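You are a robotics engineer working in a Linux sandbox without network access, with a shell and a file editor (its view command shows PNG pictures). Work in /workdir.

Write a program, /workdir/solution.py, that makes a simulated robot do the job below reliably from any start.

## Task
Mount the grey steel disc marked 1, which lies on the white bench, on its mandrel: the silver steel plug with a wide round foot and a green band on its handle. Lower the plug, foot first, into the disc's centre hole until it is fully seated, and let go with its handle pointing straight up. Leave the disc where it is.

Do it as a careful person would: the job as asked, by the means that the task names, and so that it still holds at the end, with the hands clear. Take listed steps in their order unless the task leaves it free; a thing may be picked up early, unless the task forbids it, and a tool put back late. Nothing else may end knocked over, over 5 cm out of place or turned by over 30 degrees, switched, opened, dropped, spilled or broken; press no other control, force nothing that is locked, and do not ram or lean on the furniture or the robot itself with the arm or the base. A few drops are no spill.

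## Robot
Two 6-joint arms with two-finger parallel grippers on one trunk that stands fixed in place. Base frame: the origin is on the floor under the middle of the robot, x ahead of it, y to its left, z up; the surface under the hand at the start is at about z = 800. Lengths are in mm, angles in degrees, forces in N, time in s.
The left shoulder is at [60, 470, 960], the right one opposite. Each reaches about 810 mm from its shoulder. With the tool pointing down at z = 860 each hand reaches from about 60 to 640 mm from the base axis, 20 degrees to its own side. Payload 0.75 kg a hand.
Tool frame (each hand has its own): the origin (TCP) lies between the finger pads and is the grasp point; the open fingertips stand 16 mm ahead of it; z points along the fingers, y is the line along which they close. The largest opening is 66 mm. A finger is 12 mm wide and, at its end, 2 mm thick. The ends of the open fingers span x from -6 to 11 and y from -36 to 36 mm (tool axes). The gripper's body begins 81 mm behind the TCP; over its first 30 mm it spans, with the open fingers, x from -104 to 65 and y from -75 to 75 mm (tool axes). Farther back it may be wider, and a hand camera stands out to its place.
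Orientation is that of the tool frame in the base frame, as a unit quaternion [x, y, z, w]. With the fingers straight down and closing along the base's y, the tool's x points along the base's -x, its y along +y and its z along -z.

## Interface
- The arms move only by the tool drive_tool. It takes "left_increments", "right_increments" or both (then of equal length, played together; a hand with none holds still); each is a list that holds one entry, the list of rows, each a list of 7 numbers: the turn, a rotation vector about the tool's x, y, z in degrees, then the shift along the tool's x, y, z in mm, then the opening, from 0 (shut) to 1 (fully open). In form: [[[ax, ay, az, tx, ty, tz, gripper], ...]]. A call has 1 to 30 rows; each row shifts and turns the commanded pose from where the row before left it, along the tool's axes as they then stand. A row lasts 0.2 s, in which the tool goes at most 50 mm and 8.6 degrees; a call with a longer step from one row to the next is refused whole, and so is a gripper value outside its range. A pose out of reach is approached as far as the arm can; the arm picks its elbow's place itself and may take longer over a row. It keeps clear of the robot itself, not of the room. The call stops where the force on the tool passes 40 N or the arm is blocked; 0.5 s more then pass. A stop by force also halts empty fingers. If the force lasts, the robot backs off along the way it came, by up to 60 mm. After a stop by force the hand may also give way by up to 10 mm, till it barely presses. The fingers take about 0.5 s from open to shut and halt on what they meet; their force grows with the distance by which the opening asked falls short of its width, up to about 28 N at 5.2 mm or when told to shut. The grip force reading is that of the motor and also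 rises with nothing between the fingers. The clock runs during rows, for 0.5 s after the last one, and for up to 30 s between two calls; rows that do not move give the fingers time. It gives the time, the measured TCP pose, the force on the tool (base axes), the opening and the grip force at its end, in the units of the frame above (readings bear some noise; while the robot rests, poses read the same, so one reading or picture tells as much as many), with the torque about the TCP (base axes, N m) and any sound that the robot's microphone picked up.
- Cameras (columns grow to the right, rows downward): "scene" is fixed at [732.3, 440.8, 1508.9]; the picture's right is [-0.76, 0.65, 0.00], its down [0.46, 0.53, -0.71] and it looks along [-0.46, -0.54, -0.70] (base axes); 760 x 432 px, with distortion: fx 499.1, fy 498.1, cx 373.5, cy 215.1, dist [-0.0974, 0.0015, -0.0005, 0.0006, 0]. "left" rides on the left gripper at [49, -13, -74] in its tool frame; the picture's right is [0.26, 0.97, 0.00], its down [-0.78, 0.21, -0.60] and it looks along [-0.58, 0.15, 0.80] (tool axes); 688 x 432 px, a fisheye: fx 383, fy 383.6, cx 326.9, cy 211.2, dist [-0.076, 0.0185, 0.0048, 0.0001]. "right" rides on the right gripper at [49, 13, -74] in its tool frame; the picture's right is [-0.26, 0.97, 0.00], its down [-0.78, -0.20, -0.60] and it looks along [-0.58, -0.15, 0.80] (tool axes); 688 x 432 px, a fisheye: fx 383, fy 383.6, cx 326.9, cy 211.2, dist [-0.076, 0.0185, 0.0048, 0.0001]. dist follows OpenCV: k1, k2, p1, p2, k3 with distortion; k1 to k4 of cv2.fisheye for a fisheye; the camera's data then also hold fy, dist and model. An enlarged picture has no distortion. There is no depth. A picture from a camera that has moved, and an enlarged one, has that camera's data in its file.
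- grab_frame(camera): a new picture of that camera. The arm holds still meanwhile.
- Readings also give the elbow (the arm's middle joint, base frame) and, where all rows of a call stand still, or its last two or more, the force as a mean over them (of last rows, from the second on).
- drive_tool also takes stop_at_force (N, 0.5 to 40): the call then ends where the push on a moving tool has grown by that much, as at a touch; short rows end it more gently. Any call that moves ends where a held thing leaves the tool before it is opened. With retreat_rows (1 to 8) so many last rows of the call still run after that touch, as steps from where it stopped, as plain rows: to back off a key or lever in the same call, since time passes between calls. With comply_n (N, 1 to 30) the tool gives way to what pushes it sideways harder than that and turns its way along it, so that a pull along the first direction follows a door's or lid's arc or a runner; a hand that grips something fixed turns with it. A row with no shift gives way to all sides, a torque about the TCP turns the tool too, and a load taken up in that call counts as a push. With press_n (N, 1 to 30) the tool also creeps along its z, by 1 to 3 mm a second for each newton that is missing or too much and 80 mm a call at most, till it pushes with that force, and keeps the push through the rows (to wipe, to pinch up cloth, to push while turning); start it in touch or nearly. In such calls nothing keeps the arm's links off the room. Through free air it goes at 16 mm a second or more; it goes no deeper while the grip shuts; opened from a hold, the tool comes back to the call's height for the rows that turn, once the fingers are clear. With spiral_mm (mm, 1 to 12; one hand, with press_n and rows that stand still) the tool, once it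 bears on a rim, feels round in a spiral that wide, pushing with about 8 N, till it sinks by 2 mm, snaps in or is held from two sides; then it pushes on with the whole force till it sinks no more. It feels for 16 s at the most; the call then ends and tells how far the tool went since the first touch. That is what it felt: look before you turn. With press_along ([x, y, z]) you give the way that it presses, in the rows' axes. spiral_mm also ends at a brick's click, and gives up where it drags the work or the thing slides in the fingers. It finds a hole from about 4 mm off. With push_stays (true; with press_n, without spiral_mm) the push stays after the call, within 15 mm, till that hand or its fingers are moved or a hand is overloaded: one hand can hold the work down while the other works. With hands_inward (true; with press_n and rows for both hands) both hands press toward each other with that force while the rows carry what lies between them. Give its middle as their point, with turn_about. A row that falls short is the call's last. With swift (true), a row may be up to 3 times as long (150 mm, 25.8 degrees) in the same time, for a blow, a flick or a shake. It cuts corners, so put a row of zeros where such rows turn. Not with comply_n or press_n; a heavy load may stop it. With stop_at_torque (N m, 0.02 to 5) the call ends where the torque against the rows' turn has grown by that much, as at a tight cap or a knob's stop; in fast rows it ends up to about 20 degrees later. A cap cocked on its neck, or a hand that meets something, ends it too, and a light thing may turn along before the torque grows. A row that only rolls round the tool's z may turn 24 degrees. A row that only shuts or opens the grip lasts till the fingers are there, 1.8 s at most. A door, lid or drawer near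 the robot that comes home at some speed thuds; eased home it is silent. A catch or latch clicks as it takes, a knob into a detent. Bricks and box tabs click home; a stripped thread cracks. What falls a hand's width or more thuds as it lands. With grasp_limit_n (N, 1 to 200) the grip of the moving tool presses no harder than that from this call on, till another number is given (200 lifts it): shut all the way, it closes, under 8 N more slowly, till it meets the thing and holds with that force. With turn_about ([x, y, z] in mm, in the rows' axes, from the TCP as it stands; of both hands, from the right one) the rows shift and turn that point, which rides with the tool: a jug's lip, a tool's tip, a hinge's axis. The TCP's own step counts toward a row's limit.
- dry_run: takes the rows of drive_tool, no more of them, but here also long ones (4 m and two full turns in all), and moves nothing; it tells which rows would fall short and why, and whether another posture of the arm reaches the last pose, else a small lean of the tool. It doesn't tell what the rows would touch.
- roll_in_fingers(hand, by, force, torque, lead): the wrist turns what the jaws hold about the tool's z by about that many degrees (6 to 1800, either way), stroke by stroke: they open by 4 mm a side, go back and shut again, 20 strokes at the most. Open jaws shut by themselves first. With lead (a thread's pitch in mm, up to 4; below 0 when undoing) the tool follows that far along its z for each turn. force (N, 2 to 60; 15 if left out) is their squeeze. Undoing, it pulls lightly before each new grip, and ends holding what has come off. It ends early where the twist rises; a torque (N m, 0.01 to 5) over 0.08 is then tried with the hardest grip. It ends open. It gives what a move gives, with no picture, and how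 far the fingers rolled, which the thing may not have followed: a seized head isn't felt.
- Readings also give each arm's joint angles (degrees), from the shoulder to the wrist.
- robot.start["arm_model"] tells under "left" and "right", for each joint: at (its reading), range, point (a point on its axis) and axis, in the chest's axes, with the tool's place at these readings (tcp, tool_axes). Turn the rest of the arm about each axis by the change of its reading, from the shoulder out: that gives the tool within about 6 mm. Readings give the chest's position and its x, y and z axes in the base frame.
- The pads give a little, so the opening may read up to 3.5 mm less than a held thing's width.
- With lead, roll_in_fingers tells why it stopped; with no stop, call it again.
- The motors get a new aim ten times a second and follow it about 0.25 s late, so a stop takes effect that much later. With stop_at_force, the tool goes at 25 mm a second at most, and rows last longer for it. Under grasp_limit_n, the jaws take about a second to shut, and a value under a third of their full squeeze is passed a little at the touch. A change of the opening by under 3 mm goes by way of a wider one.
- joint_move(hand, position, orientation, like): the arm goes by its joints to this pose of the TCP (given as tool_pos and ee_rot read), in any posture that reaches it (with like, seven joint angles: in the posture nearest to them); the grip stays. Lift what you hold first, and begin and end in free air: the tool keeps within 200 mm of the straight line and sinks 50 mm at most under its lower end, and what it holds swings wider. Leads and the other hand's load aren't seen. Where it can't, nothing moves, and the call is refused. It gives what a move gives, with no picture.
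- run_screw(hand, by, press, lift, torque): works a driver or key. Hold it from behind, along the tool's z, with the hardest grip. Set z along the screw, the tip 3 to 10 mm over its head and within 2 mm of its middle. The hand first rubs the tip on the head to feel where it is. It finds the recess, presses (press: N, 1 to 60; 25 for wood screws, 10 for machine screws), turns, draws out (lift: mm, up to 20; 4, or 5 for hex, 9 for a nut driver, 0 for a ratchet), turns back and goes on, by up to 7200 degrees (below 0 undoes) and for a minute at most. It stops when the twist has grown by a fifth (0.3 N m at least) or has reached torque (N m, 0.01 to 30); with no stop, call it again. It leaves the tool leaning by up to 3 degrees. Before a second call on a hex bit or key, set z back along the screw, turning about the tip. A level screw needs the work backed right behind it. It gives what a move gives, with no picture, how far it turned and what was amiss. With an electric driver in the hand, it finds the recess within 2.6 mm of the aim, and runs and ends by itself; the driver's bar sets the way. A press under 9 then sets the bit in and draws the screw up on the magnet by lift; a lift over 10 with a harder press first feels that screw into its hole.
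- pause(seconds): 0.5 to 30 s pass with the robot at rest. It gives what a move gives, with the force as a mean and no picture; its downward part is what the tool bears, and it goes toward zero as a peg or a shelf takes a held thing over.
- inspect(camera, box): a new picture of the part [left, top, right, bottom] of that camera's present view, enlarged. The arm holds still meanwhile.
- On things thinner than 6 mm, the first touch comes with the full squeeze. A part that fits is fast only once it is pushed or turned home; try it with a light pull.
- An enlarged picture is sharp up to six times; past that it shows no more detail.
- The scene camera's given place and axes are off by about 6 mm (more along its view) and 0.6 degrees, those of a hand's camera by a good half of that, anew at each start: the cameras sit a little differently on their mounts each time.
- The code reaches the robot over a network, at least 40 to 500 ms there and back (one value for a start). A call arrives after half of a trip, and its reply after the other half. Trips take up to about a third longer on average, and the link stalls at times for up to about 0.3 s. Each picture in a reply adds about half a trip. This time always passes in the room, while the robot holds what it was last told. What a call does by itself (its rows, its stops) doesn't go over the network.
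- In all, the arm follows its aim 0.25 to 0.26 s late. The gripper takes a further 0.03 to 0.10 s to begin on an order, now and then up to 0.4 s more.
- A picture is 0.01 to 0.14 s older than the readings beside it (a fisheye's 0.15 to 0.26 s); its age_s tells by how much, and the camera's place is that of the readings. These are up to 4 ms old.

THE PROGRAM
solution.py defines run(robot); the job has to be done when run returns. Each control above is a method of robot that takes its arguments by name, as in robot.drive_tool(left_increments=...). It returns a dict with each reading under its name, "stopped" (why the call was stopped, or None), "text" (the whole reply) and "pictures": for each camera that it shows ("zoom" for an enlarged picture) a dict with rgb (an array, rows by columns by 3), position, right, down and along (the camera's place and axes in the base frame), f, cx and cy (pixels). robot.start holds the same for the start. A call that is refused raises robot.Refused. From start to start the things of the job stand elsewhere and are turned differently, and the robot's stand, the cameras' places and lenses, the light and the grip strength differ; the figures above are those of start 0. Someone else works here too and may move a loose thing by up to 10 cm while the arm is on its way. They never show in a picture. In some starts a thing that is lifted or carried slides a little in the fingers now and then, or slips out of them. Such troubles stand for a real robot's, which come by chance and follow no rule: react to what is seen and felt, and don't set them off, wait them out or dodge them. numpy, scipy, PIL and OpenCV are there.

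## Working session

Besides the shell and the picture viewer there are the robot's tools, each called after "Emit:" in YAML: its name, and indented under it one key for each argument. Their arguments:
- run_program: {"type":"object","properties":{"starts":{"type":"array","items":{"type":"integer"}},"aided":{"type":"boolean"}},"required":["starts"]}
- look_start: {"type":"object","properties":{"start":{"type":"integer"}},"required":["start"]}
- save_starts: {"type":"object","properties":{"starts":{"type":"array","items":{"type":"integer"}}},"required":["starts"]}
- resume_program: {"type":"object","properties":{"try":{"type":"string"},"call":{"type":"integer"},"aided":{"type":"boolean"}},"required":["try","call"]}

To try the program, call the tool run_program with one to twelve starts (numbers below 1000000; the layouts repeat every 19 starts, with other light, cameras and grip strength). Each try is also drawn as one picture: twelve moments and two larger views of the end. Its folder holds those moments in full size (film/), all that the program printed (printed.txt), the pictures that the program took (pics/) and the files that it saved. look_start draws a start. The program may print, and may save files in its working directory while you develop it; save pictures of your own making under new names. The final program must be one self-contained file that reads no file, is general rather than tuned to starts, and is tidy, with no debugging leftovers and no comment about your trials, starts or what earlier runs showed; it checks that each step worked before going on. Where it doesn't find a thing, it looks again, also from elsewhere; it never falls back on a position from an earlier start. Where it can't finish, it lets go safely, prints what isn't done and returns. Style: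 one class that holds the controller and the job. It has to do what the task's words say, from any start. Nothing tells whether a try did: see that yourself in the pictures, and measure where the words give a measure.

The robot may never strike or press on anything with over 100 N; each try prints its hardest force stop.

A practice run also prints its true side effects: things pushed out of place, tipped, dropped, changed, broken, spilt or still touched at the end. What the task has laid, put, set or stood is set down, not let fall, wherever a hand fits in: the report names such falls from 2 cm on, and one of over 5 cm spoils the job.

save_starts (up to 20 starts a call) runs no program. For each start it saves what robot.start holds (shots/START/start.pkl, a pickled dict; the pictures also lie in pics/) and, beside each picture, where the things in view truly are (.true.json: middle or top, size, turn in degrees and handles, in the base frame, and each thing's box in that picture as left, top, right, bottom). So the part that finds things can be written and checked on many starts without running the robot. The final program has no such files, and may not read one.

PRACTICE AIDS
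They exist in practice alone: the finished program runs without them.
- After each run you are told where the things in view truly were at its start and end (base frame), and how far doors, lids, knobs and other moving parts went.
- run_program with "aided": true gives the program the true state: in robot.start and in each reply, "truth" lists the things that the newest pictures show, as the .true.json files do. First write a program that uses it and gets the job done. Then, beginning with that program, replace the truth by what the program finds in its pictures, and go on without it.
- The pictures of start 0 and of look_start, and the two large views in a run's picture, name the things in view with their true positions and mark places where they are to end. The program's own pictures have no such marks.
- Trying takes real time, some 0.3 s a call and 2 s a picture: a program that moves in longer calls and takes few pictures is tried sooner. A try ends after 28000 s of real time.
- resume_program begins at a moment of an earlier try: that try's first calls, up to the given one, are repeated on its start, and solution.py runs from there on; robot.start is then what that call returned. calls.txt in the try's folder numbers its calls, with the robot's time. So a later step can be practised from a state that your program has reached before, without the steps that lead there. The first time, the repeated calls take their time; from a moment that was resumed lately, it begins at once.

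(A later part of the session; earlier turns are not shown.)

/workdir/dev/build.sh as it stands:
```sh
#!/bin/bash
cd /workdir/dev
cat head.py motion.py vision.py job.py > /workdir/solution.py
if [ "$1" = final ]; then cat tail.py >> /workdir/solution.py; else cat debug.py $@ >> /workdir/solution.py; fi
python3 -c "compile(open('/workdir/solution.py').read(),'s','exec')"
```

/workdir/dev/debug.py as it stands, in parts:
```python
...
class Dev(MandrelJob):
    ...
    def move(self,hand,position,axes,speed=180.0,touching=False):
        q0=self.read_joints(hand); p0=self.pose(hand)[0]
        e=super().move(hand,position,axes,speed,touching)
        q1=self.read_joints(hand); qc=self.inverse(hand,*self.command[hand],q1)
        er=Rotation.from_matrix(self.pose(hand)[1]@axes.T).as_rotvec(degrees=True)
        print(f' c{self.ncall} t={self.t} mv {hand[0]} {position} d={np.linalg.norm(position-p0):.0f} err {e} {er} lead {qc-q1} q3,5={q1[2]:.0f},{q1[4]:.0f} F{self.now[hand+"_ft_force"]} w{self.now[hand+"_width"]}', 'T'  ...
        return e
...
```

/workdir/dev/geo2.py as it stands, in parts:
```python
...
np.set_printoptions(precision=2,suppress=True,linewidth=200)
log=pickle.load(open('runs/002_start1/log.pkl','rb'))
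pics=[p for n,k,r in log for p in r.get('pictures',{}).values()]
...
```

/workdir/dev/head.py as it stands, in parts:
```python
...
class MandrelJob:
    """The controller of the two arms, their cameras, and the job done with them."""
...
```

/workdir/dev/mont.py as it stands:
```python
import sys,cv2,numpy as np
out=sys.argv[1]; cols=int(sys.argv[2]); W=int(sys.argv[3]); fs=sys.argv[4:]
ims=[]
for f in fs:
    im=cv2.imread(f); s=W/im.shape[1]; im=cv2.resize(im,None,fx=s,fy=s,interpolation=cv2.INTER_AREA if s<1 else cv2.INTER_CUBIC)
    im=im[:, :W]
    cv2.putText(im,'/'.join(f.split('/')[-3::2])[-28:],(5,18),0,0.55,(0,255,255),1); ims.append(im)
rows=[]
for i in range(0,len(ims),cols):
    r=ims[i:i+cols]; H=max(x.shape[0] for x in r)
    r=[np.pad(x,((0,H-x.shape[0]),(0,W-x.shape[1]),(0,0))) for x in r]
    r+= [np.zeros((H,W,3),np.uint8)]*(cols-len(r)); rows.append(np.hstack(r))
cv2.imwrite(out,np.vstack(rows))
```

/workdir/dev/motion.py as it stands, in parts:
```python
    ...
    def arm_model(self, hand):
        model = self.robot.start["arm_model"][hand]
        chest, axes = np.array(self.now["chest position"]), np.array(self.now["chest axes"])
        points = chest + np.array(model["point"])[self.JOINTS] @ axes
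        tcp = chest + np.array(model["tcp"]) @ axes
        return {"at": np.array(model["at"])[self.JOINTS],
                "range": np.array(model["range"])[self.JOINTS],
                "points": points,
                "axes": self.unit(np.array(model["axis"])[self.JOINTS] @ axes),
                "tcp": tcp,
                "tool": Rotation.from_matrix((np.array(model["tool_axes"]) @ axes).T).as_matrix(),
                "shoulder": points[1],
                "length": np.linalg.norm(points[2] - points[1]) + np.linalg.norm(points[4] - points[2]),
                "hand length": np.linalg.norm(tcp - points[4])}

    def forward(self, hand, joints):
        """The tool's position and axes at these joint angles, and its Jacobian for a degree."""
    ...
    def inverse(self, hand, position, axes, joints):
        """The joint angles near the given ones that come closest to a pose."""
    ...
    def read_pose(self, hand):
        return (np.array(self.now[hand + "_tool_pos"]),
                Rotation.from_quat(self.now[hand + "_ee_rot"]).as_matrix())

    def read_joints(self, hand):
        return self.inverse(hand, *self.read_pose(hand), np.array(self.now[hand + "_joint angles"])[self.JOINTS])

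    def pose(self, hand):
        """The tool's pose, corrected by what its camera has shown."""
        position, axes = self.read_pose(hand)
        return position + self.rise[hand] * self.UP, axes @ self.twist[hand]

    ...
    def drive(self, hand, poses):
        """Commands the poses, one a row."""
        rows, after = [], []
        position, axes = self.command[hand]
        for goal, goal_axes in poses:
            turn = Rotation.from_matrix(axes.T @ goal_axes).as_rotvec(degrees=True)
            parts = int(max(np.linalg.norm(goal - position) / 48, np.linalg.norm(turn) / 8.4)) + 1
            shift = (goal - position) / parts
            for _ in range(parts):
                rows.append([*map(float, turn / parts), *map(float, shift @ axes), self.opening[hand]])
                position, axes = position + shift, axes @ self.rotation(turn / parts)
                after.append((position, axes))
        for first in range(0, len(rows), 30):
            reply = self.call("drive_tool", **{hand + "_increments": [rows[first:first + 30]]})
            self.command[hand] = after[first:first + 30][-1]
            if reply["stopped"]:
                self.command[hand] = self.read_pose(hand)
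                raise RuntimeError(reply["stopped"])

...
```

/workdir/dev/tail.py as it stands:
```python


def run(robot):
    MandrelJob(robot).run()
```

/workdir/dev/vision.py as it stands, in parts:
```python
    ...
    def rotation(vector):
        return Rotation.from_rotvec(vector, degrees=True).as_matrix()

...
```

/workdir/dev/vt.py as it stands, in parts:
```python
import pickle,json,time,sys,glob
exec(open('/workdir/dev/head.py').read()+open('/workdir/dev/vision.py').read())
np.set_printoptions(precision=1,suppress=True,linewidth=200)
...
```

```bash
cd /workdir/runs/004_start2; cut -c1-220 printed.txt | head -62; ls *.jpg | tr '\n' ' '
```

```text
   disc v01_c1.jpg [(array([ 857.4, -239.9,  812.8]), array([0.4, 0.1]), '259/0.93'), (array([546.7, 244.7, 797.9]), array([-0.5, -0. ]), '211/0.81')] 
   mark 0.97
   plug v02_c4.jpg (array([376.7,   7. , 797.6]), array([ 0.2, -0.1]), '167/0.89') bore=[387.0, 9.0, 857.0]/0 stee=[558.0, 245.0, 809.0]/0 cpu 0.1 
PICK left 15 (array([376.7,   7. , 797.6]), array([ 0., -0.,  1.]))
 c5 t=5.0 mv r [ 300.1 -389.9 1070. ] d=330 err [-1.8 -3.4  3.2] [ 1.  -1.  -0.2] lead [ 0.9 -0.7  0.1 -0.9 -0.   0.6] q3,5=109,91 F[9.5, 4.8, 5.1] w66.0 
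 c6 t=8.5 mv l [324.2  83.7 980. ] d=125 err [-0.5 -1.1 -1.2] [0.  0.1 0.1] lead [ 0.1  0.5  0.6  0.3 -0.3 -0.5] q3,5=90,62 F[2.5, -2.4, 6.6] w66.0 
   plug v03_c7.jpg (array([397.2,  21.4, 789.2]), array([-0.6, -2.6]), '165/0.90') bore=[387.0, 9.0, 857.0]/0 stee=[558.0, 245.0, 809.0]/0 cpu 0.1 
 c8 t=11.4 mv l [383.1  29.7 939.3] d=93 err [0.8 2.9 0.5] [ 0.4  0.2 -0.1] lead [-0.   0.6 -0.6 -0.3  0.   0.5] q3,5=70,66 F[-12.7, 16.5, -2.7] w66.0 
   plug v04_c9.jpg (array([395. ,  13.4, 800.3]), array([-0.,  0.]), '147/0.88') bore=[387.0, 9.0, 857.0]/0 stee=[558.0, 245.0, 809.0]/0 cpu 0.1 
 c10 t=14.6 mv l [394.9  13.5 862. ] d=81 err [ 2.7  0.  -0.4] [-0.  -0.3  0.3] lead [ 0.2  0.4 -0.3 -0.  -0.4  0.2] q3,5=70,57 F[-11.5, 17.2, 1.5] w66.0 
   plug v05_c11.jpg (array([394.1,  13.9, 800.6]), array([-0.1,  0.2]), '156/0.93') bore=[387.0, 9.0, 857.0]/0 stee=[558.0, 245.0, 809.0]/0 cpu 0.1 
 c12 t=16.4 mv l [393.9  14.1 862. ] d=4 err [-1.2 -2.2  0.5] [-0.2  0.1 -0.6] lead [ 0.1 -2.2  0.9 -0.1 -0.5  0.1] q3,5=70,56 F[12.5, -18.7, -4.2] w66.0 
   plug v06_c13.jpg (array([393.9,  13.9, 799.4]), array([ 0.1, -0. ]), '153/0.91') bore=[387.0, 9.0, 857.0]/0 stee=[558.0, 245.0, 809.0]/0 cpu 0.1 
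 c14 grip left 0.0 23.7 22.0 [391.6  11.9 863.8] twist [ 1.8 -1.6 -0.5] 8.3
 c15 t=21.1 mv l [391.6  11.9 888.8] d=25 err [ -1.2   1.8 -13.9] [ 1.4  0.9 -0. ] lead [-0.  -5.2 -0.3  0.1 -0.2 -0.1] q3,5=69,60 F[10.3, -13.1, -21.0] w23.7 
Trouble: stopped in row 3 (left hand): the force on the tool passed its limit at 40 N (the readings are from after the stop); the commanded pose is now the measured one.
   plug v07_c17.jpg (array([393.6,  17.7, 812.1]), array([ 0.6, -0.9]), '115/0.93') bore=[387.0, 12.0, 869.0]/1 stee=[558.0, 245.0, 809.0]/0 cpu 0.1 
      hold [17.3  5.3 61.3] [-15.   -0.2]
Trouble: stopped in row 4 (left hand): the force on the tool passed its limit at 40 N (the readings are from after the stop); the commanded pose is now the measured one.
   plug v08_c19.jpg (array([392.7,  19.2, 811.6]), array([ 0.9, -1.3]), '114/0.93') bore=[386.0, 13.0, 869.0]/2 stee=[558.0, 245.0, 809.0]/0 cpu 0.1 
      hold [16.8  5.9 61.3] [-15.1  -0.3]
Trouble: stopped in row 4 (left hand): the force on the tool passed its limit at 40 N (the readings are from after the stop); the commanded pose is now the measured one.
   plug v09_c21.jpg (array([388.9,  24.4, 805. ]), array([ 1.4, -2. ]), '122/0.95') bore=[383.0, 17.0, 862.0]/3 stee=[558.0, 245.0, 809.0]/0 cpu 0.1 
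      hold [18.9  5.6 63.3] [-15.3  -0.3]
Trouble: stopped in row 4 (left hand): the force on the tool passed its limit at 40 N (the readings are from after the stop); the commanded pose is now the measured one.
   plug v10_c23.jpg (array([385.7,  29.6, 801.9]), array([ 1.4, -2.1]), '113/0.93') bore=[380.0, 22.0, 859.0]/3 stee=[558.0, 245.0, 809.0]/0 cpu 0.1 
      hold [16.2  5.3 61.2] [-14.5  -0.2]
Trouble: stopped in row 4 (left hand): the force on the tool passed its limit at 40 N (the readings are from after the stop); the commanded pose is now the measured one.
   plug v11_c25.jpg (array([383.1,  33.4, 802.7]), array([ 1.2, -1.7]), '115/0.94') bore=[377.0, 26.0, 859.0]/2 stee=[558.0, 245.0, 809.0]/0 cpu 0.1 
      hold [15.8  5.3 61.5] [-13.6  -0.1]
Trouble: stopped in row 5 (left hand): the force on the tool passed its limit at 40 N (the readings are from after the stop); the commanded pose is now the measured one.
   plug v12_c27.jpg (array([381.5,  36.8, 806.7]), array([ 1.2, -1.9]), '117/0.96') bore=[376.0, 29.0, 863.0]/2 stee=[558.0, 245.0, 809.0]/0 cpu 0.1 
      hold [15.9  5.6 61.2] [-13.6  -0.1]
Trouble: stopped in row 4 (left hand): the force on the tool passed its limit at 40 N (the readings are from after the stop); the commanded pose is now the measured one.
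   plug v13_c29.jpg (array([377.2,  42.1, 803.4]), array([ 1.7, -2.4]), '114/0.92') bore=[372.0, 34.0, 860.0]/3 stee=[558.0, 245.0, 809.0]/0 cpu 0.1 
      hold [16.3  5.7 61.7] [-13.7  -0.2]
 c30 t=37.4 mv l [373.4  38.1 906.8] d=40 err [-0.2  0.1 15. ] [-1.2 -1.2  0.1] lead [-0.1 -2.7 -0.   0.4  0.1 -0.4] q3,5=77,60 F[11.6, -18.3, -10.6] w23.6 
 c31 t=38.9 mv l [373.4  38.1 906.8] d=15 err [-0.9  0.3  1.8] [-0.3 -0.1  0. ] lead [-0.1  0.4 -0.9 -0.1  0.3 -0. ] q3,5=77,60 F[-6.1, 6.7, -4.0] w23.6 
 c32 t=43.8 mv l [545.  239.5 906.8] d=265 err [-1.5 -0.8 -3.4] [ 0.1  0.7 -0.1] lead [-0.2 -0.2 -0.6 -0.5 -0.1  0.3] q3,5=76,61 F[-20.7, 10.8, -8.1] w23.6 
   plug v14_c33.jpg (array([544.1, 243.5, 840. ]), array([0.5, 0. ]), '95/0.91') bore=[542.0, 239.0, 896.0]/1 stee=[558.0, 245.0, 809.0]/0 cpu 0.1 
      hold [16.   5.  61.4] [-13.5  -0.1]
   disc v14_c33.jpg [(array([561.9, 249.2, 801.5]), array([-0.2, -0.7]), '80/1.00')] 
      REL [-17.7  -5.2  38.5] [0.7 0.8]
 c34 t=46.6 mv l [560.5 243.  888.4] d=22 err [ 0.7 -0.8  0.2] [-0.8 -0.3  0.1] lead [ 0.  -0.  -1.  -1.1 -0.   0.2] q3,5=73,60 F[-21.1, 8.4, -5.7] w23.6 
   plug v15_c35.jpg (array([563.1, 246.1, 824.9]), array([-0.3,  0.8]), '98/0.94') bore=[560.0, 242.0, 882.0]/0 stee=[558.0, 245.0, 809.0]/0 cpu 0.1 
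      hold [15.6  5.1 61.7] [-13.5  -0.1]
   disc v15_c35.jpg [(array([561.1, 249.2, 800.5]), array([-0.3,  1.6]), '80/0.94')] 
      REL [ 2.2 -3.8 24.5] [ 0.  -0.8]
 c36 t=48.4 mv l [559.  246.9 888.7] d=5 err [-1.9 -1.9 -1.1] [-0.6  0.2  0.2] lead [-0.1 -2.8 -0.4 -0.7  0.1  0.1] q3,5=75,58 F[26.8, -11.5, -8.1] w23.6 
 c37 t=49.8 mv l [559.  246.9 888.7] d=3 err [-1.   0.1 -0.7] [ 0.2  0.2 -0.1] lead [-0.1 -0.  -1.1 -0.9  0.2  0.1] q3,5=75,59 F[-22.1, 9.4, -7.5] w23.6 
   plug v16_c38.jpg (array([559.2, 251.8, 824.5]), array([ 0.1, -0.1]), '96/0.92') bore=[557.0, 247.0, 882.0]/1 stee=[558.0, 245.0, 809.0]/0 cpu 0.1 
      hold [15.6  4.9 61.4] [-13.4  -0.1]
   disc v16_c38.jpg [(array([560.6, 250.7, 799.7]), array([ 0.2, -0.7]), '57/1.00')] 
      REL [-1.4  1.5 24.8] [-0.1  0.6]
 c39 t=51.6 mv l [559.5 244.9 888.4] d=3 err [-0.2  0.1 -0.2] [-0.1  0.1  0. ] lead [ 0.2 -0.  -1.  -1.   0.2  0.3] q3,5=73,60 F[-22.7, 10.9, -7.1] w23.6 
   plug v17_c40.jpg (array([560.5, 249.8, 824.7]), array([0.1, 0.1]), '97/0.93') bore=[558.0, 245.0, 882.0]/0 stee=[558.0, 245.0, 809.0]/0 cpu 0.1 
      hold [15.7  5.  61.4] [-13.4  -0.1]
   disc v17_c40.jpg [(array([560.5, 250.2, 800.1]), array([-0.6,  0.5]), '71/0.93')] 
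      REL [ 0.2 -0.7 24.6] [ 0.7 -0.5]
 c41 t=53.6 mv l [558.3 246.2 888.4] d=2 err [ 1.1 -1.  -0. ] [-0.3 -0.2 -0.1] lead [-0.1 -2.9 -0.2 -0.7  0.1  0.3] q3,5=75,58 F[24.3, -11.8, -9.2] w23.6 
   plug v18_c42.jpg (array([560.8, 249.9, 824.9]), array([-0.1,  0.3]), '96/0.92') bore=[558.0, 246.0, 883.0]/1 stee=[558.0, 245.0, 809.0]/0 cpu 0.1 
      hold [16.   5.2 61.5] [-13.5  -0.1]
v01_c1.jpg v02_c4.jpg v03_c7.jpg v04_c9.jpg v05_c11.jpg v06_c13.jpg v07_c17.jpg v08_c19.jpg v09_c21.jpg v10_c23.jpg v11_c25.jpg v12_c27.jpg v13_c29.jpg v14_c33.jpg v15_c35.jpg v16_c38.jpg v17_c40.jpg v18_c42.jpg v19_c44.jpg v20_c47.jpg v21_c48.jpg v22_c50.jpg v23_c52.jpg v24_c54.jpg v25_c57.jpg v26_c60.jpg v27_c62.jpg 
```

```bash
cd /workdir/runs/004_start2; cut -c1-220 printed.txt | sed -n '63,84p'; python3 ../../dev/mont.py /tmp/m.png 3 560 v14_c33.jpg v17_c40.jpg v20_c47.jpg v21_c48.jpg v26_c60.jpg v27_c62.jpg
```

```text
   disc v18_c42.jpg [(array([559.7, 251.1, 799.5]), array([0.2, 0.1]), '78/0.93')] 
      REL [ 1.1 -1.2 25.4] [-0.3  0.2]
 c43 t=55.5 mv l [558.7 246.2 888.5] d=1 err [-0.7  0.6  0.4] [0.  0.2 0. ] lead [-0.1 -2.8 -1.  -0.8  0.1  0.3] q3,5=75,58 F[3.8, -2.6, -16.2] w23.6 
   plug v19_c44.jpg (array([559.3, 251.8, 825.7]), array([ 0.2, -0. ]), '96/0.91') bore=[557.0, 247.0, 883.0]/1 stee=[558.0, 245.0, 809.0]/0 cpu 0.1 
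      hold [15.6  5.2 61.2] [-13.5  -0.1]
   disc v19_c44.jpg [(array([560.2, 251. , 800.1]), array([-0.3, -0.1]), '66/0.90')] 
      REL [-0.7  0.8 25.6] [0.5 0.1]
 c45 t=58.8 mv l [558.2 245.9 867.2] d=22 err [ 1.9 -1.7  7.4] [-0.2 -0.7 -0.1] lead [ 0.   0.5  0.3 -0.9 -0.4  0.5] q3,5=76,55 F[1.4, -0.9, 4.7] w23.6 T
 c46 t=61.8 mv l [558.2 245.9 847.2] d=28 err [ 4.1 -2.7 24.2] [-1.  -1.9  0.2] lead [-0.1  2.3  0.3 -1.  -0.7  0.3] q3,5=77,52 F[-7.6, 2.6, 19.0] w23.6 T
   plug v20_c47.jpg None bore=[560.0, 244.0, 867.0]/3 stee=[558.0, 245.0, 809.0]/0 cpu 0.4 [(49, 0.94), (49, 0.94)]
Trouble: the plug is not to be seen in the fingers.
   plug v21_c48.jpg (array([560.3, 249.9, 809.6]), array([ 3.6, -2. ]), '111/0.88') bore=[561.0, 244.0, 867.0]/3 stee=[558.0, 245.0, 809.0]/0 cpu 0.1 
      hold [21.4  5.3 58.2] [-19.5  -0.4]
Trouble: stopped in row 5 (left hand): the force on the tool passed its limit at 40 N (the readings are from after the stop); the commanded pose is now the measured one.
   plug v22_c50.jpg (array([559.7, 249.7, 809.6]), array([ 3.4, -1. ]), '109/0.86') bore=[560.0, 245.0, 867.0]/3 stee=[558.0, 245.0, 809.0]/0 cpu 0.1 
      hold [21.9  5.1 58. ] [-20.1   0. ]
Trouble: stopped in row 4 (left hand): the force on the tool passed its limit at 40 N (the readings are from after the stop); the commanded pose is now the measured one.
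   plug v23_c52.jpg (array([559.9, 249.7, 809.7]), array([ 2.7, -1.4]), '107/0.84') bore=[560.0, 244.0, 867.0]/2 stee=[558.0, 245.0, 809.0]/0 cpu 0.1 
      hold [21.8  5.  58.1] [-19.9   0.1]
Trouble: stopped in row 4 (left hand): the force on the tool passed its limit at 40 N (the readings are from after the stop); the commanded pose is now the measured one.
   plug v24_c54.jpg (array([559.9, 249.5, 809.6]), array([ 2.2, -1.2]), '109/0.86') bore=[559.0, 244.0, 867.0]/2 stee=[558.0, 245.0, 809.0]/0 cpu 0.1 
      hold [21.7  4.8 58. ] [-19.7   0.1]
```

View /tmp/m.png

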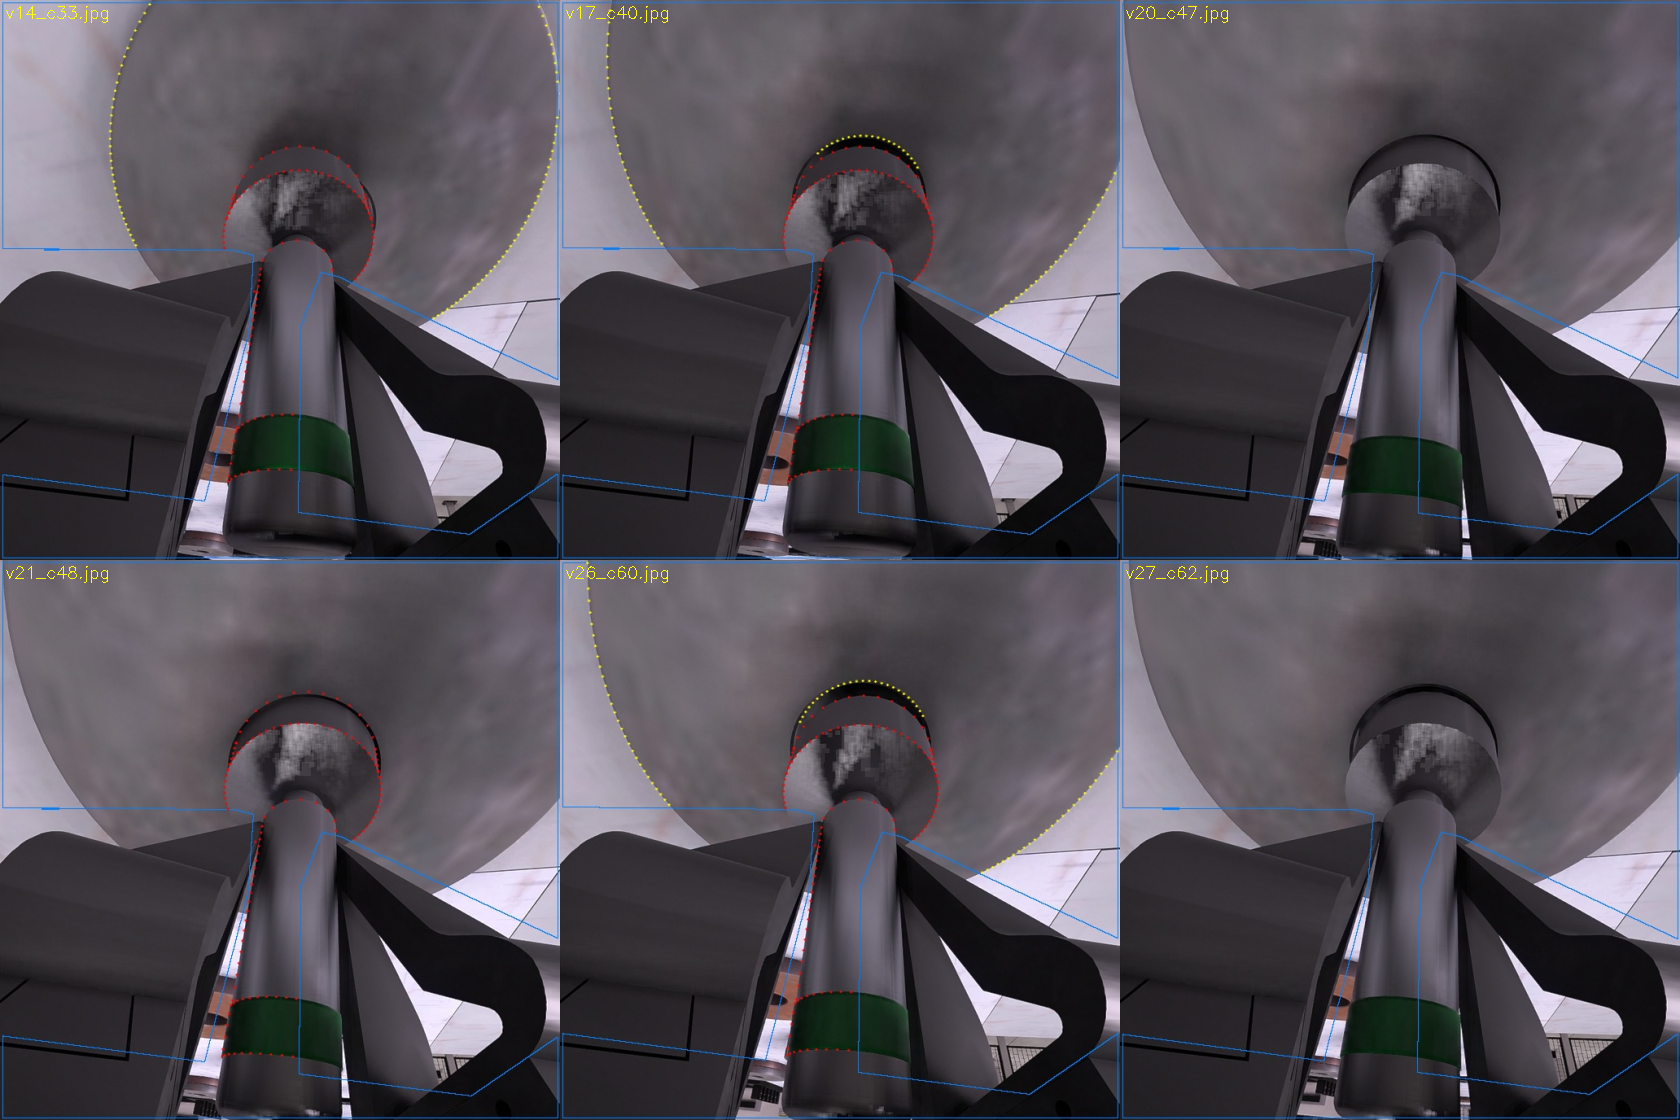

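```bash
cd /workdir; cat > dev/an.py <<'E'
import pickle,sys,types
exec(open('/workdir/dev/head.py').read()+open('/workdir/dev/motion.py').read()+open('/workdir/dev/vision.py').read()+open('/workdir/dev/job.py').read())
np.set_printoptions(precision=2,suppress=True,linewidth=220)
def replay(path):
    d=pickle.load(open(path+'/log.pkl','rb')); st,log=d[:2]
    M=MandrelJob(types.SimpleNamespace(start=st)); cmd=dict(M.command); out=[]
    for i,(n,k,r,prev) in enumerate(log):
        if 'left_tool_pos' not in r: continue
        M.now.update({a:b for a,b in r.items() if a.startswith(M.HANDS)})
        for h in M.HANDS:
            if n=='drive_tool' and h+'_increments' in k:
                p,R=cmd[h]
                for row in k[h+'_increments'][0]:
                    p=p+R@row[3:6]; R=R@M.rotation(row[:3])
                cmd[h]=(p,R)
                if r['stopped']: cmd[h]=M.read_pose(h)
            elif not (n=='pause' and h=='left'): continue
            q=M.read_joints(h); qc=M.inverse(h,*cmd[h],q); Jm=np.degrees(M.forward(h,q)[2]); Jm[:3]/=1000; Jm[3:]/=M.arms[h]['hand length']
            tau=-Jm.T@np.r_[r[h+'_ft_force'],r[h+'_wrist_torque']]
            out.append(dict(i=i+1,h=h,q=q,lead=qc-q,tau=tau,stop=bool(r['stopped']),w=r[h+'_width'],F=np.array(r[h+'_ft_force']),lever=Jm[2],t=r['t']))
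    return out
if __name__=='__main__':
    for o in replay(sys.argv[1]): print(o['i'],o['h'][0],'S' if o['stop'] else ' ',round(o['w']),o['q'][[1,2,4]].round(1),'lead',o['lead'],'tau',o['tau'],round(np.linalg.norm(o['F'])))
E
python3 dev/an.py runs/004_start2; python3 dev/an.py runs/003_start1 | head -18
```

```text
5 r   66 [-21.4 109.1  91.1] lead [ 0.91 -0.67  0.09 -0.93 -0.02  0.6 ] tau [-0.36 -0.16  3.28 -0.25  1.87 -0.06] 12
6 l   66 [12.9 90.1 62.1] lead [ 0.06  0.46  0.65  0.32 -0.34 -0.48] tau [ 0.36  2.71  2.84  0.19  0.68 -0.  ] 7
8 l   66 [31.2 70.4 65.8] lead [-0.01  0.59 -0.6  -0.34  0.03  0.53] tau [-0.24 -1.76 -5.91 -0.23 -3.86  0.  ] 21
10 l   66 [40.3 69.7 56.6] lead [ 0.21  0.38 -0.31 -0.05 -0.45  0.16] tau [ 0.53 -1.71 -6.    0.15 -4.31  0.05] 21
12 l   66 [39.8 70.4 56.3] lead [ 0.06 -2.22  0.86 -0.13 -0.47  0.15] tau [-0.5   0.01  5.33 -0.04  4.19  0.02] 23
14 l   24 [39.4 71.  55.7] lead [ 0.01 -1.84  0.26 -0.24  0.06  0.23] tau [0.07 2.27 6.77 0.09 4.22 0.01] 24
15 l   24 [39.2 68.9 59.7] lead [-0.02 -5.25 -0.33  0.08 -0.24 -0.07] tau [  0.37 -10.06  -1.86   0.09   2.57   0.  ] 27
16 l S 24 [39.1 68.9 59.6] lead [ 0.  0. -0.  0.  0. -0.] tau [ 0.34 -1.32 -1.5   0.23 -0.62  0.07] 4
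18 l S 24 [39.  69.1 59.8] lead [-0. -0.  0. -0. -0.  0.] tau [-0.13 -0.68 -0.77  0.05 -0.57 -0.  ] 1
20 l S 24 [38.9 70.1 59.6] lead [ 0. -0.  0. -0. -0.  0.] tau [-0.14 -1.77 -1.96  0.06 -0.86  0.04] 5
22 l S 24 [38.5 71.9 59.2] lead [ 0. -0.  0. -0. -0.  0.] tau [ 0.06 -2.42 -4.56  0.03 -2.46  0.  ] 14
24 l S 24 [37.9 72.8 59.5] lead [ 0.  0. -0. -0.  0.  0.] tau [ 0.1  -1.29 -1.04  0.09 -0.53  0.02] 2
26 l S 24 [36.9 73.8 59.5] lead [ 0.  0. -0. -0.  0.  0.] tau [-0.23 -0.74 -0.13  0.   -0.01  0.02] 2
28 l S 24 [36.4 75.2 59.3] lead [-0.  0. -0.  0.  0. -0.] tau [-0.26 -0.91 -0.22  0.02 -0.03  0.05] 2
30 l   24 [29.2 77.4 59.6] lead [-0.13 -2.73 -0.01  0.37  0.06 -0.37] tau [-0.71 -4.36  2.78 -0.11  3.98  0.01] 24
31 l   24 [30.7 77.3 59.6] lead [-0.09  0.38 -0.87 -0.08  0.3  -0.04] tau [-0.51 -2.72 -3.95 -0.12 -1.97 -0.  ] 10
32 l   24 [32.2 75.5 60.8] lead [-0.15 -0.18 -0.59 -0.51 -0.05  0.32] tau [ 0.4  -5.57 -9.06  0.09 -4.61  0.03] 25
34 l   24 [35.4 72.7 59.5] lead [ 0.   -0.02 -0.97 -1.14 -0.02  0.18] tau [-0.56 -5.18 -8.68 -0.35 -4.93 -0.04] 23
36 l   24 [34.2 75.  58. ] lead [-0.1  -2.76 -0.38 -0.67  0.09  0.07] tau [ 0.32 -2.45  5.57  0.06  4.99 -0.01] 30
37 l   24 [34.3 74.6 58.5] lead [-0.14 -0.02 -1.06 -0.88  0.21  0.08] tau [-0.25 -5.68 -9.18 -0.14 -4.71 -0.  ] 25
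39 l   24 [35.  73.4 59.5] lead [ 0.15 -0.03 -1.04 -1.02  0.19  0.34] tau [ 0.31 -5.6  -9.36 -0.03 -4.95  0.  ] 26
41 l   24 [34.3 74.8 57.7] lead [-0.1  -2.87 -0.16 -0.74  0.15  0.31] tau [-0.38 -3.11  4.68 -0.09  4.64 -0.04] 29
43 l   24 [34.3 74.7 58.4] lead [-0.09 -2.81 -1.03 -0.81  0.13  0.35] tau [-0.44 -8.19 -3.68 -0.16  0.47 -0.01] 17
45 l   24 [35.2 76.1 54.9] lead [ 0.02  0.52  0.27 -0.93 -0.4   0.48] tau [-0.14  2.39  1.7  -0.01  0.2   0.02] 5
46 l   24 [35.1 77.3 52.5] lead [-0.15  2.3   0.29 -1.04 -0.75  0.33] tau [-0.43  9.16  3.27 -0.05 -1.09  0.03] 21
49 l S 24 [34.1 79.2 50.2] lead [ 0. -0.  0. -0. -0.  0.] tau [ 0.42 -2.25 -2.92  0.02 -1.32 -0.02] 7
51 l S 24 [34.  79.5 49.9] lead [-0. -0.  0.  0. -0. -0.] tau [ 0.15 -1.37 -1.3   0.   -0.43 -0.03] 3
53 l S 24 [33.8 80.  49.2] lead [-0. -0.  0.  0. -0. -0.] tau [ 0.2  -1.1  -1.44  0.01 -0.54 -0.02] 4
55 l   24 [29.2 81.8 49.9] lead [-0.1  -2.59 -0.74 -0.15  0.23  0.01] tau [-0.51 -5.06  2.14 -0.19  3.36 -0.05] 24
56 l   24 [29.2 81.5 49.8] lead [-0.12  0.2  -1.13  0.11 -0.16 -0.15] tau [-0.46 -3.57 -5.51 -0.27 -2.8  -0.04] 13
58 l   24 [32.2 79.8 51.6] lead [-0.06  0.32 -1.53  0.    0.14 -0.02] tau [ 0.11 -5.51 -9.08 -0.04 -4.51  0.02] 24
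59 l   24 [32.4 79.5 51.2] lead [ 0.17  0.3  -1.66  0.12  0.16 -0.  ] tau [ 0.64 -4.99 -8.39  0.1  -4.61  0.03] 21
61 l   24 [32.8 80.4 49. ] lead [-0.13  1.37 -0.2  -0.32 -0.71  0.11] tau [-0.61  7.45  5.04  0.01  0.84 -0.  ] 14
1 r   66 [-18.7 104.9  92.9] lead [ 0.68 -0.39 -0.15 -0.67  0.56  0.54] tau [-0.26 -0.02  4.29 -0.19  3.21 -0.04] 14
2 l   66 [ -3.  121.   10.5] lead [ 0.    0.61  0.49  2.56 -0.68 -2.33] tau [-0.03  3.24  3.34 -0.02  0.95 -0.03] 8
3 l   66 [ 14.5 129.5 -15.6] lead [-0.02  0.71  0.49  0.56 -0.96 -0.29] tau [0.2  2.84 2.37 0.02 0.79 0.05] 7
4 l   66 [ 14.5 129.6 -16.1] lead [ 0.12  0.66  0.42 -0.2  -0.77  0.65] tau [-0.32  2.77  2.13 -0.01  0.69 -0.06] 7
5 l   66 [ 14.6 129.4 -15.5] lead [-0.03  0.6  -0.5  -0.63 -0.2   1.08] tau [-0.82  1.07 -2.05  0.01 -0.74 -0.08] 10
10 l   66 [16.2 96.3 47.3] lead [ 0.02  0.65 -0.61  0.21  0.19  0.06] tau [-0.11 -0.62 -5.07 -0.05 -2.82 -0.01] 17
12 l   66 [25.6 94.5 39.7] lead [-0.03  0.57 -0.72  0.9  -0.1  -0.35] tau [-0.38 -1.25 -5.32  0.02 -3.31  0.09] 16
13 l   66 [25.1 94.  40.3] lead [-0.04 -1.66 -0.39  0.76  0.27 -0.35] tau [ 0.01 -3.94 -1.1   0.11  0.66  0.07] 10
15 l   66 [33.4 80.9 46.1] lead [-0.08  0.38 -0.42  0.4   0.13 -0.17] tau [-0.02 -1.76 -6.24 -0.08 -3.54 -0.03] 21
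16 l   66 [33.5 80.5 46. ] lead [-0.07 -1.98 -0.08  0.5  -0.28  0.09] tau [ 0.07 -1.69  1.77  0.13  1.48  0.08] 13
17 l   66 [33.3 80.7 45.8] lead [-0.06 -2.04  0.48  0.21 -0.18  0.17] tau [-0.28  0.32  5.61 -0.17  3.59 -0.06] 22
19 l   23 [33.1 80.8 46.1] lead [ 0.18 -1.88  0.37  0.23 -0.39  0.15] tau [0.64 0.62 2.72 0.2  1.94 0.01] 9
21 l   23 [31.3 77.  54.2] lead [ 0.13 -3.65 -0.33  0.26 -0.53 -0.19] tau [-0.12 -9.32 -5.68 -0.13 -0.6  -0.04] 18
22 l   23 [29.5 76.9 53.5] lead [ 0.08 -3.39 -0.48  0.34 -0.48 -0.43] tau [ 0.34 -6.99 -1.63 -0.05  0.95 -0.12] 18
25 l S 0 [  3.1 109.4  44.5] lead [-0.  0. -0.  0.  0. -0.] tau [-0.08 -1.36 -5.39  0.03 -2.61  0.04] 15
26 l   0 [ -3.4 122.2  42.4] lead [-0.85 -2.08  0.89  0.18  0.11 -0.44] tau [-0.39  0.38  4.77  0.    2.45  0.05] 15
28 l   0 [ 12.4 104.1  42.3] lead [-0.83 -0.22  0.06  0.23  0.14 -1.01] tau [-0.31 -1.6  -5.79 -0.24 -2.78 -0.1 ] 17
29 l   0 [  5.2 113.2  39.6] lead [-0.35 -2.18  0.99 -0.02 -0.03 -0.17] tau [ 0.67 -0.13  5.05  0.16  2.74  0.  ] 18
```

```bash
cd /workdir; cat > dev/exp1.py <<'E'
class Exp(Dev):
    def tau(self,hand):
        q=self.read_joints(hand); tcp,tool,Jm=self.forward(hand,q); Jm=np.degrees(Jm)
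        w=Jm[:3]+np.cross(Jm[3:].T/self.arms[hand]['hand length'],-self.arms[hand]['hand length']*tool[:,2]).T
        return -(w.T@self.now[hand+'_ft_force'])[:3]/1000
    def settle(self,hand,*a,**k):
        qc=self.inverse(hand,*self.command[hand],self.read_joints(hand))
        for j,d,n in ((2,-.5,3),(1,-.6,12),(1,.6,8),(1,-.6,10)):
            for i in range(n):
                qc=qc+np.eye(6)[j]*d
                try: self.drive(hand,[self.forward(hand,qc)[:2]])
                except RuntimeError as e: print(e); raise SystemExit
                q=self.read_joints(hand)
                with np.printoptions(precision=2): print('X',self.t,q[[1,2,4]],'lead',(qc-q)[[1,2,4]],'tau',self.tau(hand),self.now[hand+'_ft_force'],self.pose(hand)[0][2].round(1))
        raise SystemExit
def run(robot):
    job=Exp(robot)
    try: job.run()
    except SystemExit: pass
E
dev/build.sh exp1.py
```

```text
(no output)
```

Emit:
run_program:
  starts: [2,6]
  aided: true

```text
start 2: the program ran to its end; ended at 29 s after 25 calls; force stops 1, the hardest at 40 N; side effects: plug gauge is still touched; plug gauge does not stay where it was left; picture: runs/005_start2/film.png
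truly, at the start (base frame, mm): bore plug middle [387.0, 9.0, 857.0], turned -124.0 degrees; bore of disc one top [558.0, 245.0, 800.0], turned -115.0 degrees; steel disc middle [558.0, 245.0, 809.0], turned -82.0 degrees
truly, at the end (base frame, mm): bore plug middle [391.0, 7.0, 870.0], turned -124.0 degrees; bore of disc one top [558.0, 245.0, 800.0], turned -115.0 degrees; steel disc middle [558.0, 245.0, 809.0], turned -82.0 degrees; lot card middle [330.0, -630.0, 800.0]; ink pad middle [450.0, -640.0, 808.0], turned 0.0 degrees; demagnetiser switch middle [560.0, -611.0, 839.0], turned to 8.0 degrees (shut 8.0, open -8.0)
truly, parts that move: demagnetiser switch turns from 8 (shut) to -8 (open) degrees: 8 at the start, 8 to 8 on the way, 8 at the end
9,91 F[9.9, 4.9, 6.0] w66.0 
 c6 t=8.5 mv l [324.2  83.7 980. ] d=125 err [-0.1 -1.2 -1.6] [ 0.1  0.2 -0. ] lead [ 0.2  0.3  0.9  0.2 -0.6 -0.2] q3,5=90,62 F[2.1, -1.6, 6.2] w66.0 
   plug v03_c7.jpg (array([396.5,  21.4, 788.9]), array([-0.7, -2.6]), '164/0.90') bore=[387.0, 9.0, 857.0]/0 stee=[558.0, 245.0, 809.0]/0 cpu 0.1 
 c8 t=11.3 mv l [382.2  29.6 939.3] d=92 err [0.3 2.3 1.6] [ 0.2 -0.   0.2] lead [-0.1  0.6 -0.7 -0.2  0.1  0.2] q3,5=71,65 F[-13.1, 18.5, -4.1] w66.0 
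   plug v04_c9.jpg (array([395. ,  13.5, 800.8]), array([0., 0.]), '150/0.90') bore=[387.0, 9.0, 857.0]/0 stee=[558.0, 245.0, 809.0]/0 cpu 0.1 
 c10 t=14.5 mv l [395.   13.5 862. ] d=81 err [ 3.1 -1.7 -0.5] [-0.3 -0.3 -0.2] lead [ 0.1  0.2 -0.  -0.2 -0.5  0.5] q3,5=69,57 F[-10.1, 13.4, 2.2] w66.0 
   plug v05_c11.jpg (array([393.7,  13.7, 800.2]), array([-0. ,  0.2]), '153/0.93') bore=[387.0, 9.0, 857.0]/0 stee=[558.0, 245.0, 809.0]/0 cpu 0.1 
 c12 t=16.3 mv l [393.7  14.  862. ] d=5 err [-0.6 -0.7 -0.1] [-0.2  0.2  0.4] lead [ 0.1 -2.3  0.8  0.1 -0.5  0.2] q3,5=71,56 F[10.2, -13.8, -5.8] w66.0 
   plug v06_c13.jpg (array([394. ,  14.1, 799.6]), array([ 0., -0.]), '158/0.93') bore=[387.0, 9.0, 857.0]/0 stee=[558.0, 245.0, 809.0]/0 cpu 0.1 
 c14 grip left 0.0 23.9 22.3 [391.5  12.4 863.2] twist [ 1.8 -1.6 -0.5] 8.3
X 19.9 [39.57 70.77 56.26] lead [-2.08  0.12 -0.44] tau [-0.   -2.32  1.21] [9.3, -13.2, -1.7] 863.2
X 20.8 [39.59 70.73 56.18] lead [-2.09 -0.34 -0.36] tau [-0.25 -2.14 -1.14] [-0.3, -0.4, -4.1] 863.3
X 21.7 [39.66 69.92 56.76] lead [-2.16 -0.04 -0.94] tau [-0.37 -4.63 -4.72] [-9.0, 11.5, -11.5] 866.8
X 22.6 [39.56 70.04 56.36] lead [-2.66 -0.16 -0.54] tau [-0.31 -6.6  -2.23] [4.7, -7.7, -11.1] 867.4
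X 23.5 [39.57 70.   56.2 ] lead [-3.27 -0.11 -0.38] tau [ 0.34 -8.06 -1.67] [10.9, -14.3, -12.3] 867.7
X 24.5 [39.28 70.03 56.47] lead [-3.58 -0.15 -0.65] tau [ 0.12 -8.04 -1.84] [9.9, -13.6, -12.4] 870.2
X 25.4 [38.89 70.05 56.17] lead [-3.8  -0.16 -0.35] tau [  0.11 -10.41  -0.7 ] [19.2, -26.8, -13.8] 874.2
X 26.3 [38.85 70.09 56.43] lead [-4.35 -0.2  -0.61] tau [  0.14 -10.8   -3.97] [7.6, -10.3, -18.4] 874.2
X 27.2 [38.79 70.14 56.32] lead [-4.9  -0.25 -0.5 ] tau [ -0.65 -12.29  -2.28] [15.9, -24.7, -18.1] 874.5
X 28.1 [38.88 69.86 56.72] lead [-5.59  0.03 -0.9 ] tau [  0.02 -13.5   -4.15] [12.4, -17.5, -21.9] 874.9
stopped in row 1 (left hand): the force on the tool passed its limit at 40 N (the readings are from after the stop); the commanded pose is now the measured one

start 6: the program ran to its end; ended at 26 s after 25 calls; force stops 1, the hardest at 40 N; side effects: plug gauge is still touched; picture: runs/005_start6/film.png
truly, at the start (base frame, mm): bore plug middle [581.0, 5.0, 857.0], turned -21.0 degrees; bore of disc one top [394.0, 197.0, 800.0], turned 103.0 degrees; steel disc middle [394.0, 197.0, 809.0], turned 136.0 degrees
truly, at the end (base frame, mm): bore plug middle [585.0, 3.0, 859.0], turned -21.0 degrees; bore of disc one top [394.0, 197.0, 800.0], turned 103.0 degrees; steel disc middle [394.0, 197.0, 809.0], turned 136.0 degrees; rusty disc middle [850.0, 92.0, 809.0], turned -157.0 degrees; lot card middle [330.0, -630.0, 800.0]; steel disc middle [864.0, -239.0, 828.0], turned -70.0 degrees; rusty disc middle [864.0, -240.0, 809.0], turned -22.0 degrees; ink pad middle [450.0, -640.0, 808.0], turned 0.0 degrees; demagnetiser switch middle [560.0, -611.0, 839.0], turned to 8.0 degrees (shut 8.0, open -8.0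)
truly, parts that move: demagnetiser switch turns from 8 (shut) to -8 (open) degrees: 8 at the start, 8 to 8 on the way, 8 at the end
1 -390.  1070.1] d=294 err [-6.8 -1.4  4.7] [ 1.2 -0.4 -0. ] lead [ 0.5 -0.2  0.  -0.7 -0.   0.3] q3,5=109,92 F[11.6, 5.2, 5.5] w65.7 
 c6 t=7.6 mv l [484.2  91.5 980. ] d=249 err [-0.1 -0.6 -2.6] [0.1 0.2 0. ] lead [-0.3  0.3  0.7  0.5 -0.5 -0.5] q3,5=98,16 F[1.2, -2.7, 6.3] w66.4 
   plug v03_c7.jpg (array([583.1,  11.6, 776.6]), array([-2.6, -2.2]), '68/0.92') bore=[581.0, 5.0, 857.0]/0 stee=[394.0, 197.0, 809.0]/0 cpu 0.2 
 c8 t=10.5 mv l [528.4  44.9 925.4] d=100 err [ 0.6 -2.6  2.3] [-0.2 -0.1 -0.2] lead [ 0.   0.2  0.1 -0.8 -0.7  0.7] q3,5=85,11 F[-9.9, 13.5, 3.4] w66.4 
   plug v04_c9.jpg (array([576. ,  11.7, 805.3]), array([ 3.4, -3.3]), '102/0.84') bore=[581.0, 5.0, 857.0]/0 stee=[864.0, -239.0, 828.0]/0 cpu 0.2 
 c10 t=13.4 mv l [583.1   4.8 874. ] d=79 err [-0.8  3.1 -2.9] [0.4 0.6 0. ] lead [-0.1  0.4 -0.4 -0.3  0.   0.3] q3,5=58,26 F[-21.2, 19.1, 1.3] w66.4 
   plug v05_c11.jpg (array([580. ,   6.8, 800.2]), array([-0.2,  0.5]), '113/0.87') bore=[581.0, 5.0, 857.0]/0 stee=[864.0, -239.0, 828.0]/0 cpu 0.1 
 c12 grip left 0.0 23.5 32.2 [582.4   7.9 871.1] twist [ 2.  -3.7 -2.6] 14.2
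X 16.5 [52.19 56.94 26.23] lead [ 0.15 -0.32 -0.67] tau [-0.06  1.94 -2.41] [-21.4, 19.3, 1.5] 871.1
X 17.3 [52.53 56.37 26.37] lead [-0.19 -0.24 -0.81] tau [-0.17  1.51 -2.82] [-23.0, 20.5, 0.6] 871.0
X 18.1 [52.88 55.7  26.54] lead [-0.54 -0.07 -0.98] tau [ 0.01  0.12 -3.7 ] [-24.2, 22.0, -2.0] 871.2
X 18.9 [53.01 55.35 26.91] lead [-1.27  0.27 -1.35] tau [ 0.33 -0.97 -4.42] [-25.1, 23.6, -4.1] 871.3
X 19.7 [53.02 55.44 26.28] lead [-1.88  0.19 -0.72] tau [-0.03 -2.57 -0.48] [5.3, -4.9, -4.1] 872.1
X 20.5 [53.01 55.45 26.34] lead [-2.47  0.17 -0.78] tau [ 0.38 -5.06 -3.18] [-3.5, 4.1, -9.4] 872.0
X 21.2 [53.04 55.33 26.71] lead [-3.1   0.3  -1.15] tau [ 0.72 -5.54 -1.32] [10.6, -7.9, -9.0] 871.7
X 22.1 [53.   55.45 26.44] lead [-3.66  0.18 -0.88] tau [-0.37 -7.52 -3.09] [4.3, -4.8, -13.0] 871.9
X 22.8 [53.   55.37 26.55] lead [-4.26  0.26 -0.99] tau [ 0.08 -9.26 -2.81] [12.4, -11.1, -15.4] 872.2
X 23.6 [52.99 55.33 26.75] lead [-4.85  0.3  -1.19] tau [ -0.28 -10.55  -3.99] [8.6, -8.5, -18.0] 872.2
X 24.4 [52.92 55.46 26.53] lead [-5.38  0.17 -0.98] tau [  0.16 -11.72  -3.75] [14.5, -12.8, -19.6] 872.5
X 25.2 [52.96 55.14 26.95] lead [-6.02  0.49 -1.39] tau [  0.02 -12.43  -2.84] [22.7, -20.6, -20.0] 873.5
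stopped in row 1 (left hand): the force on the tool passed its limit at 40 N (the readings are from after the stop); the commanded pose is now the measured one
```

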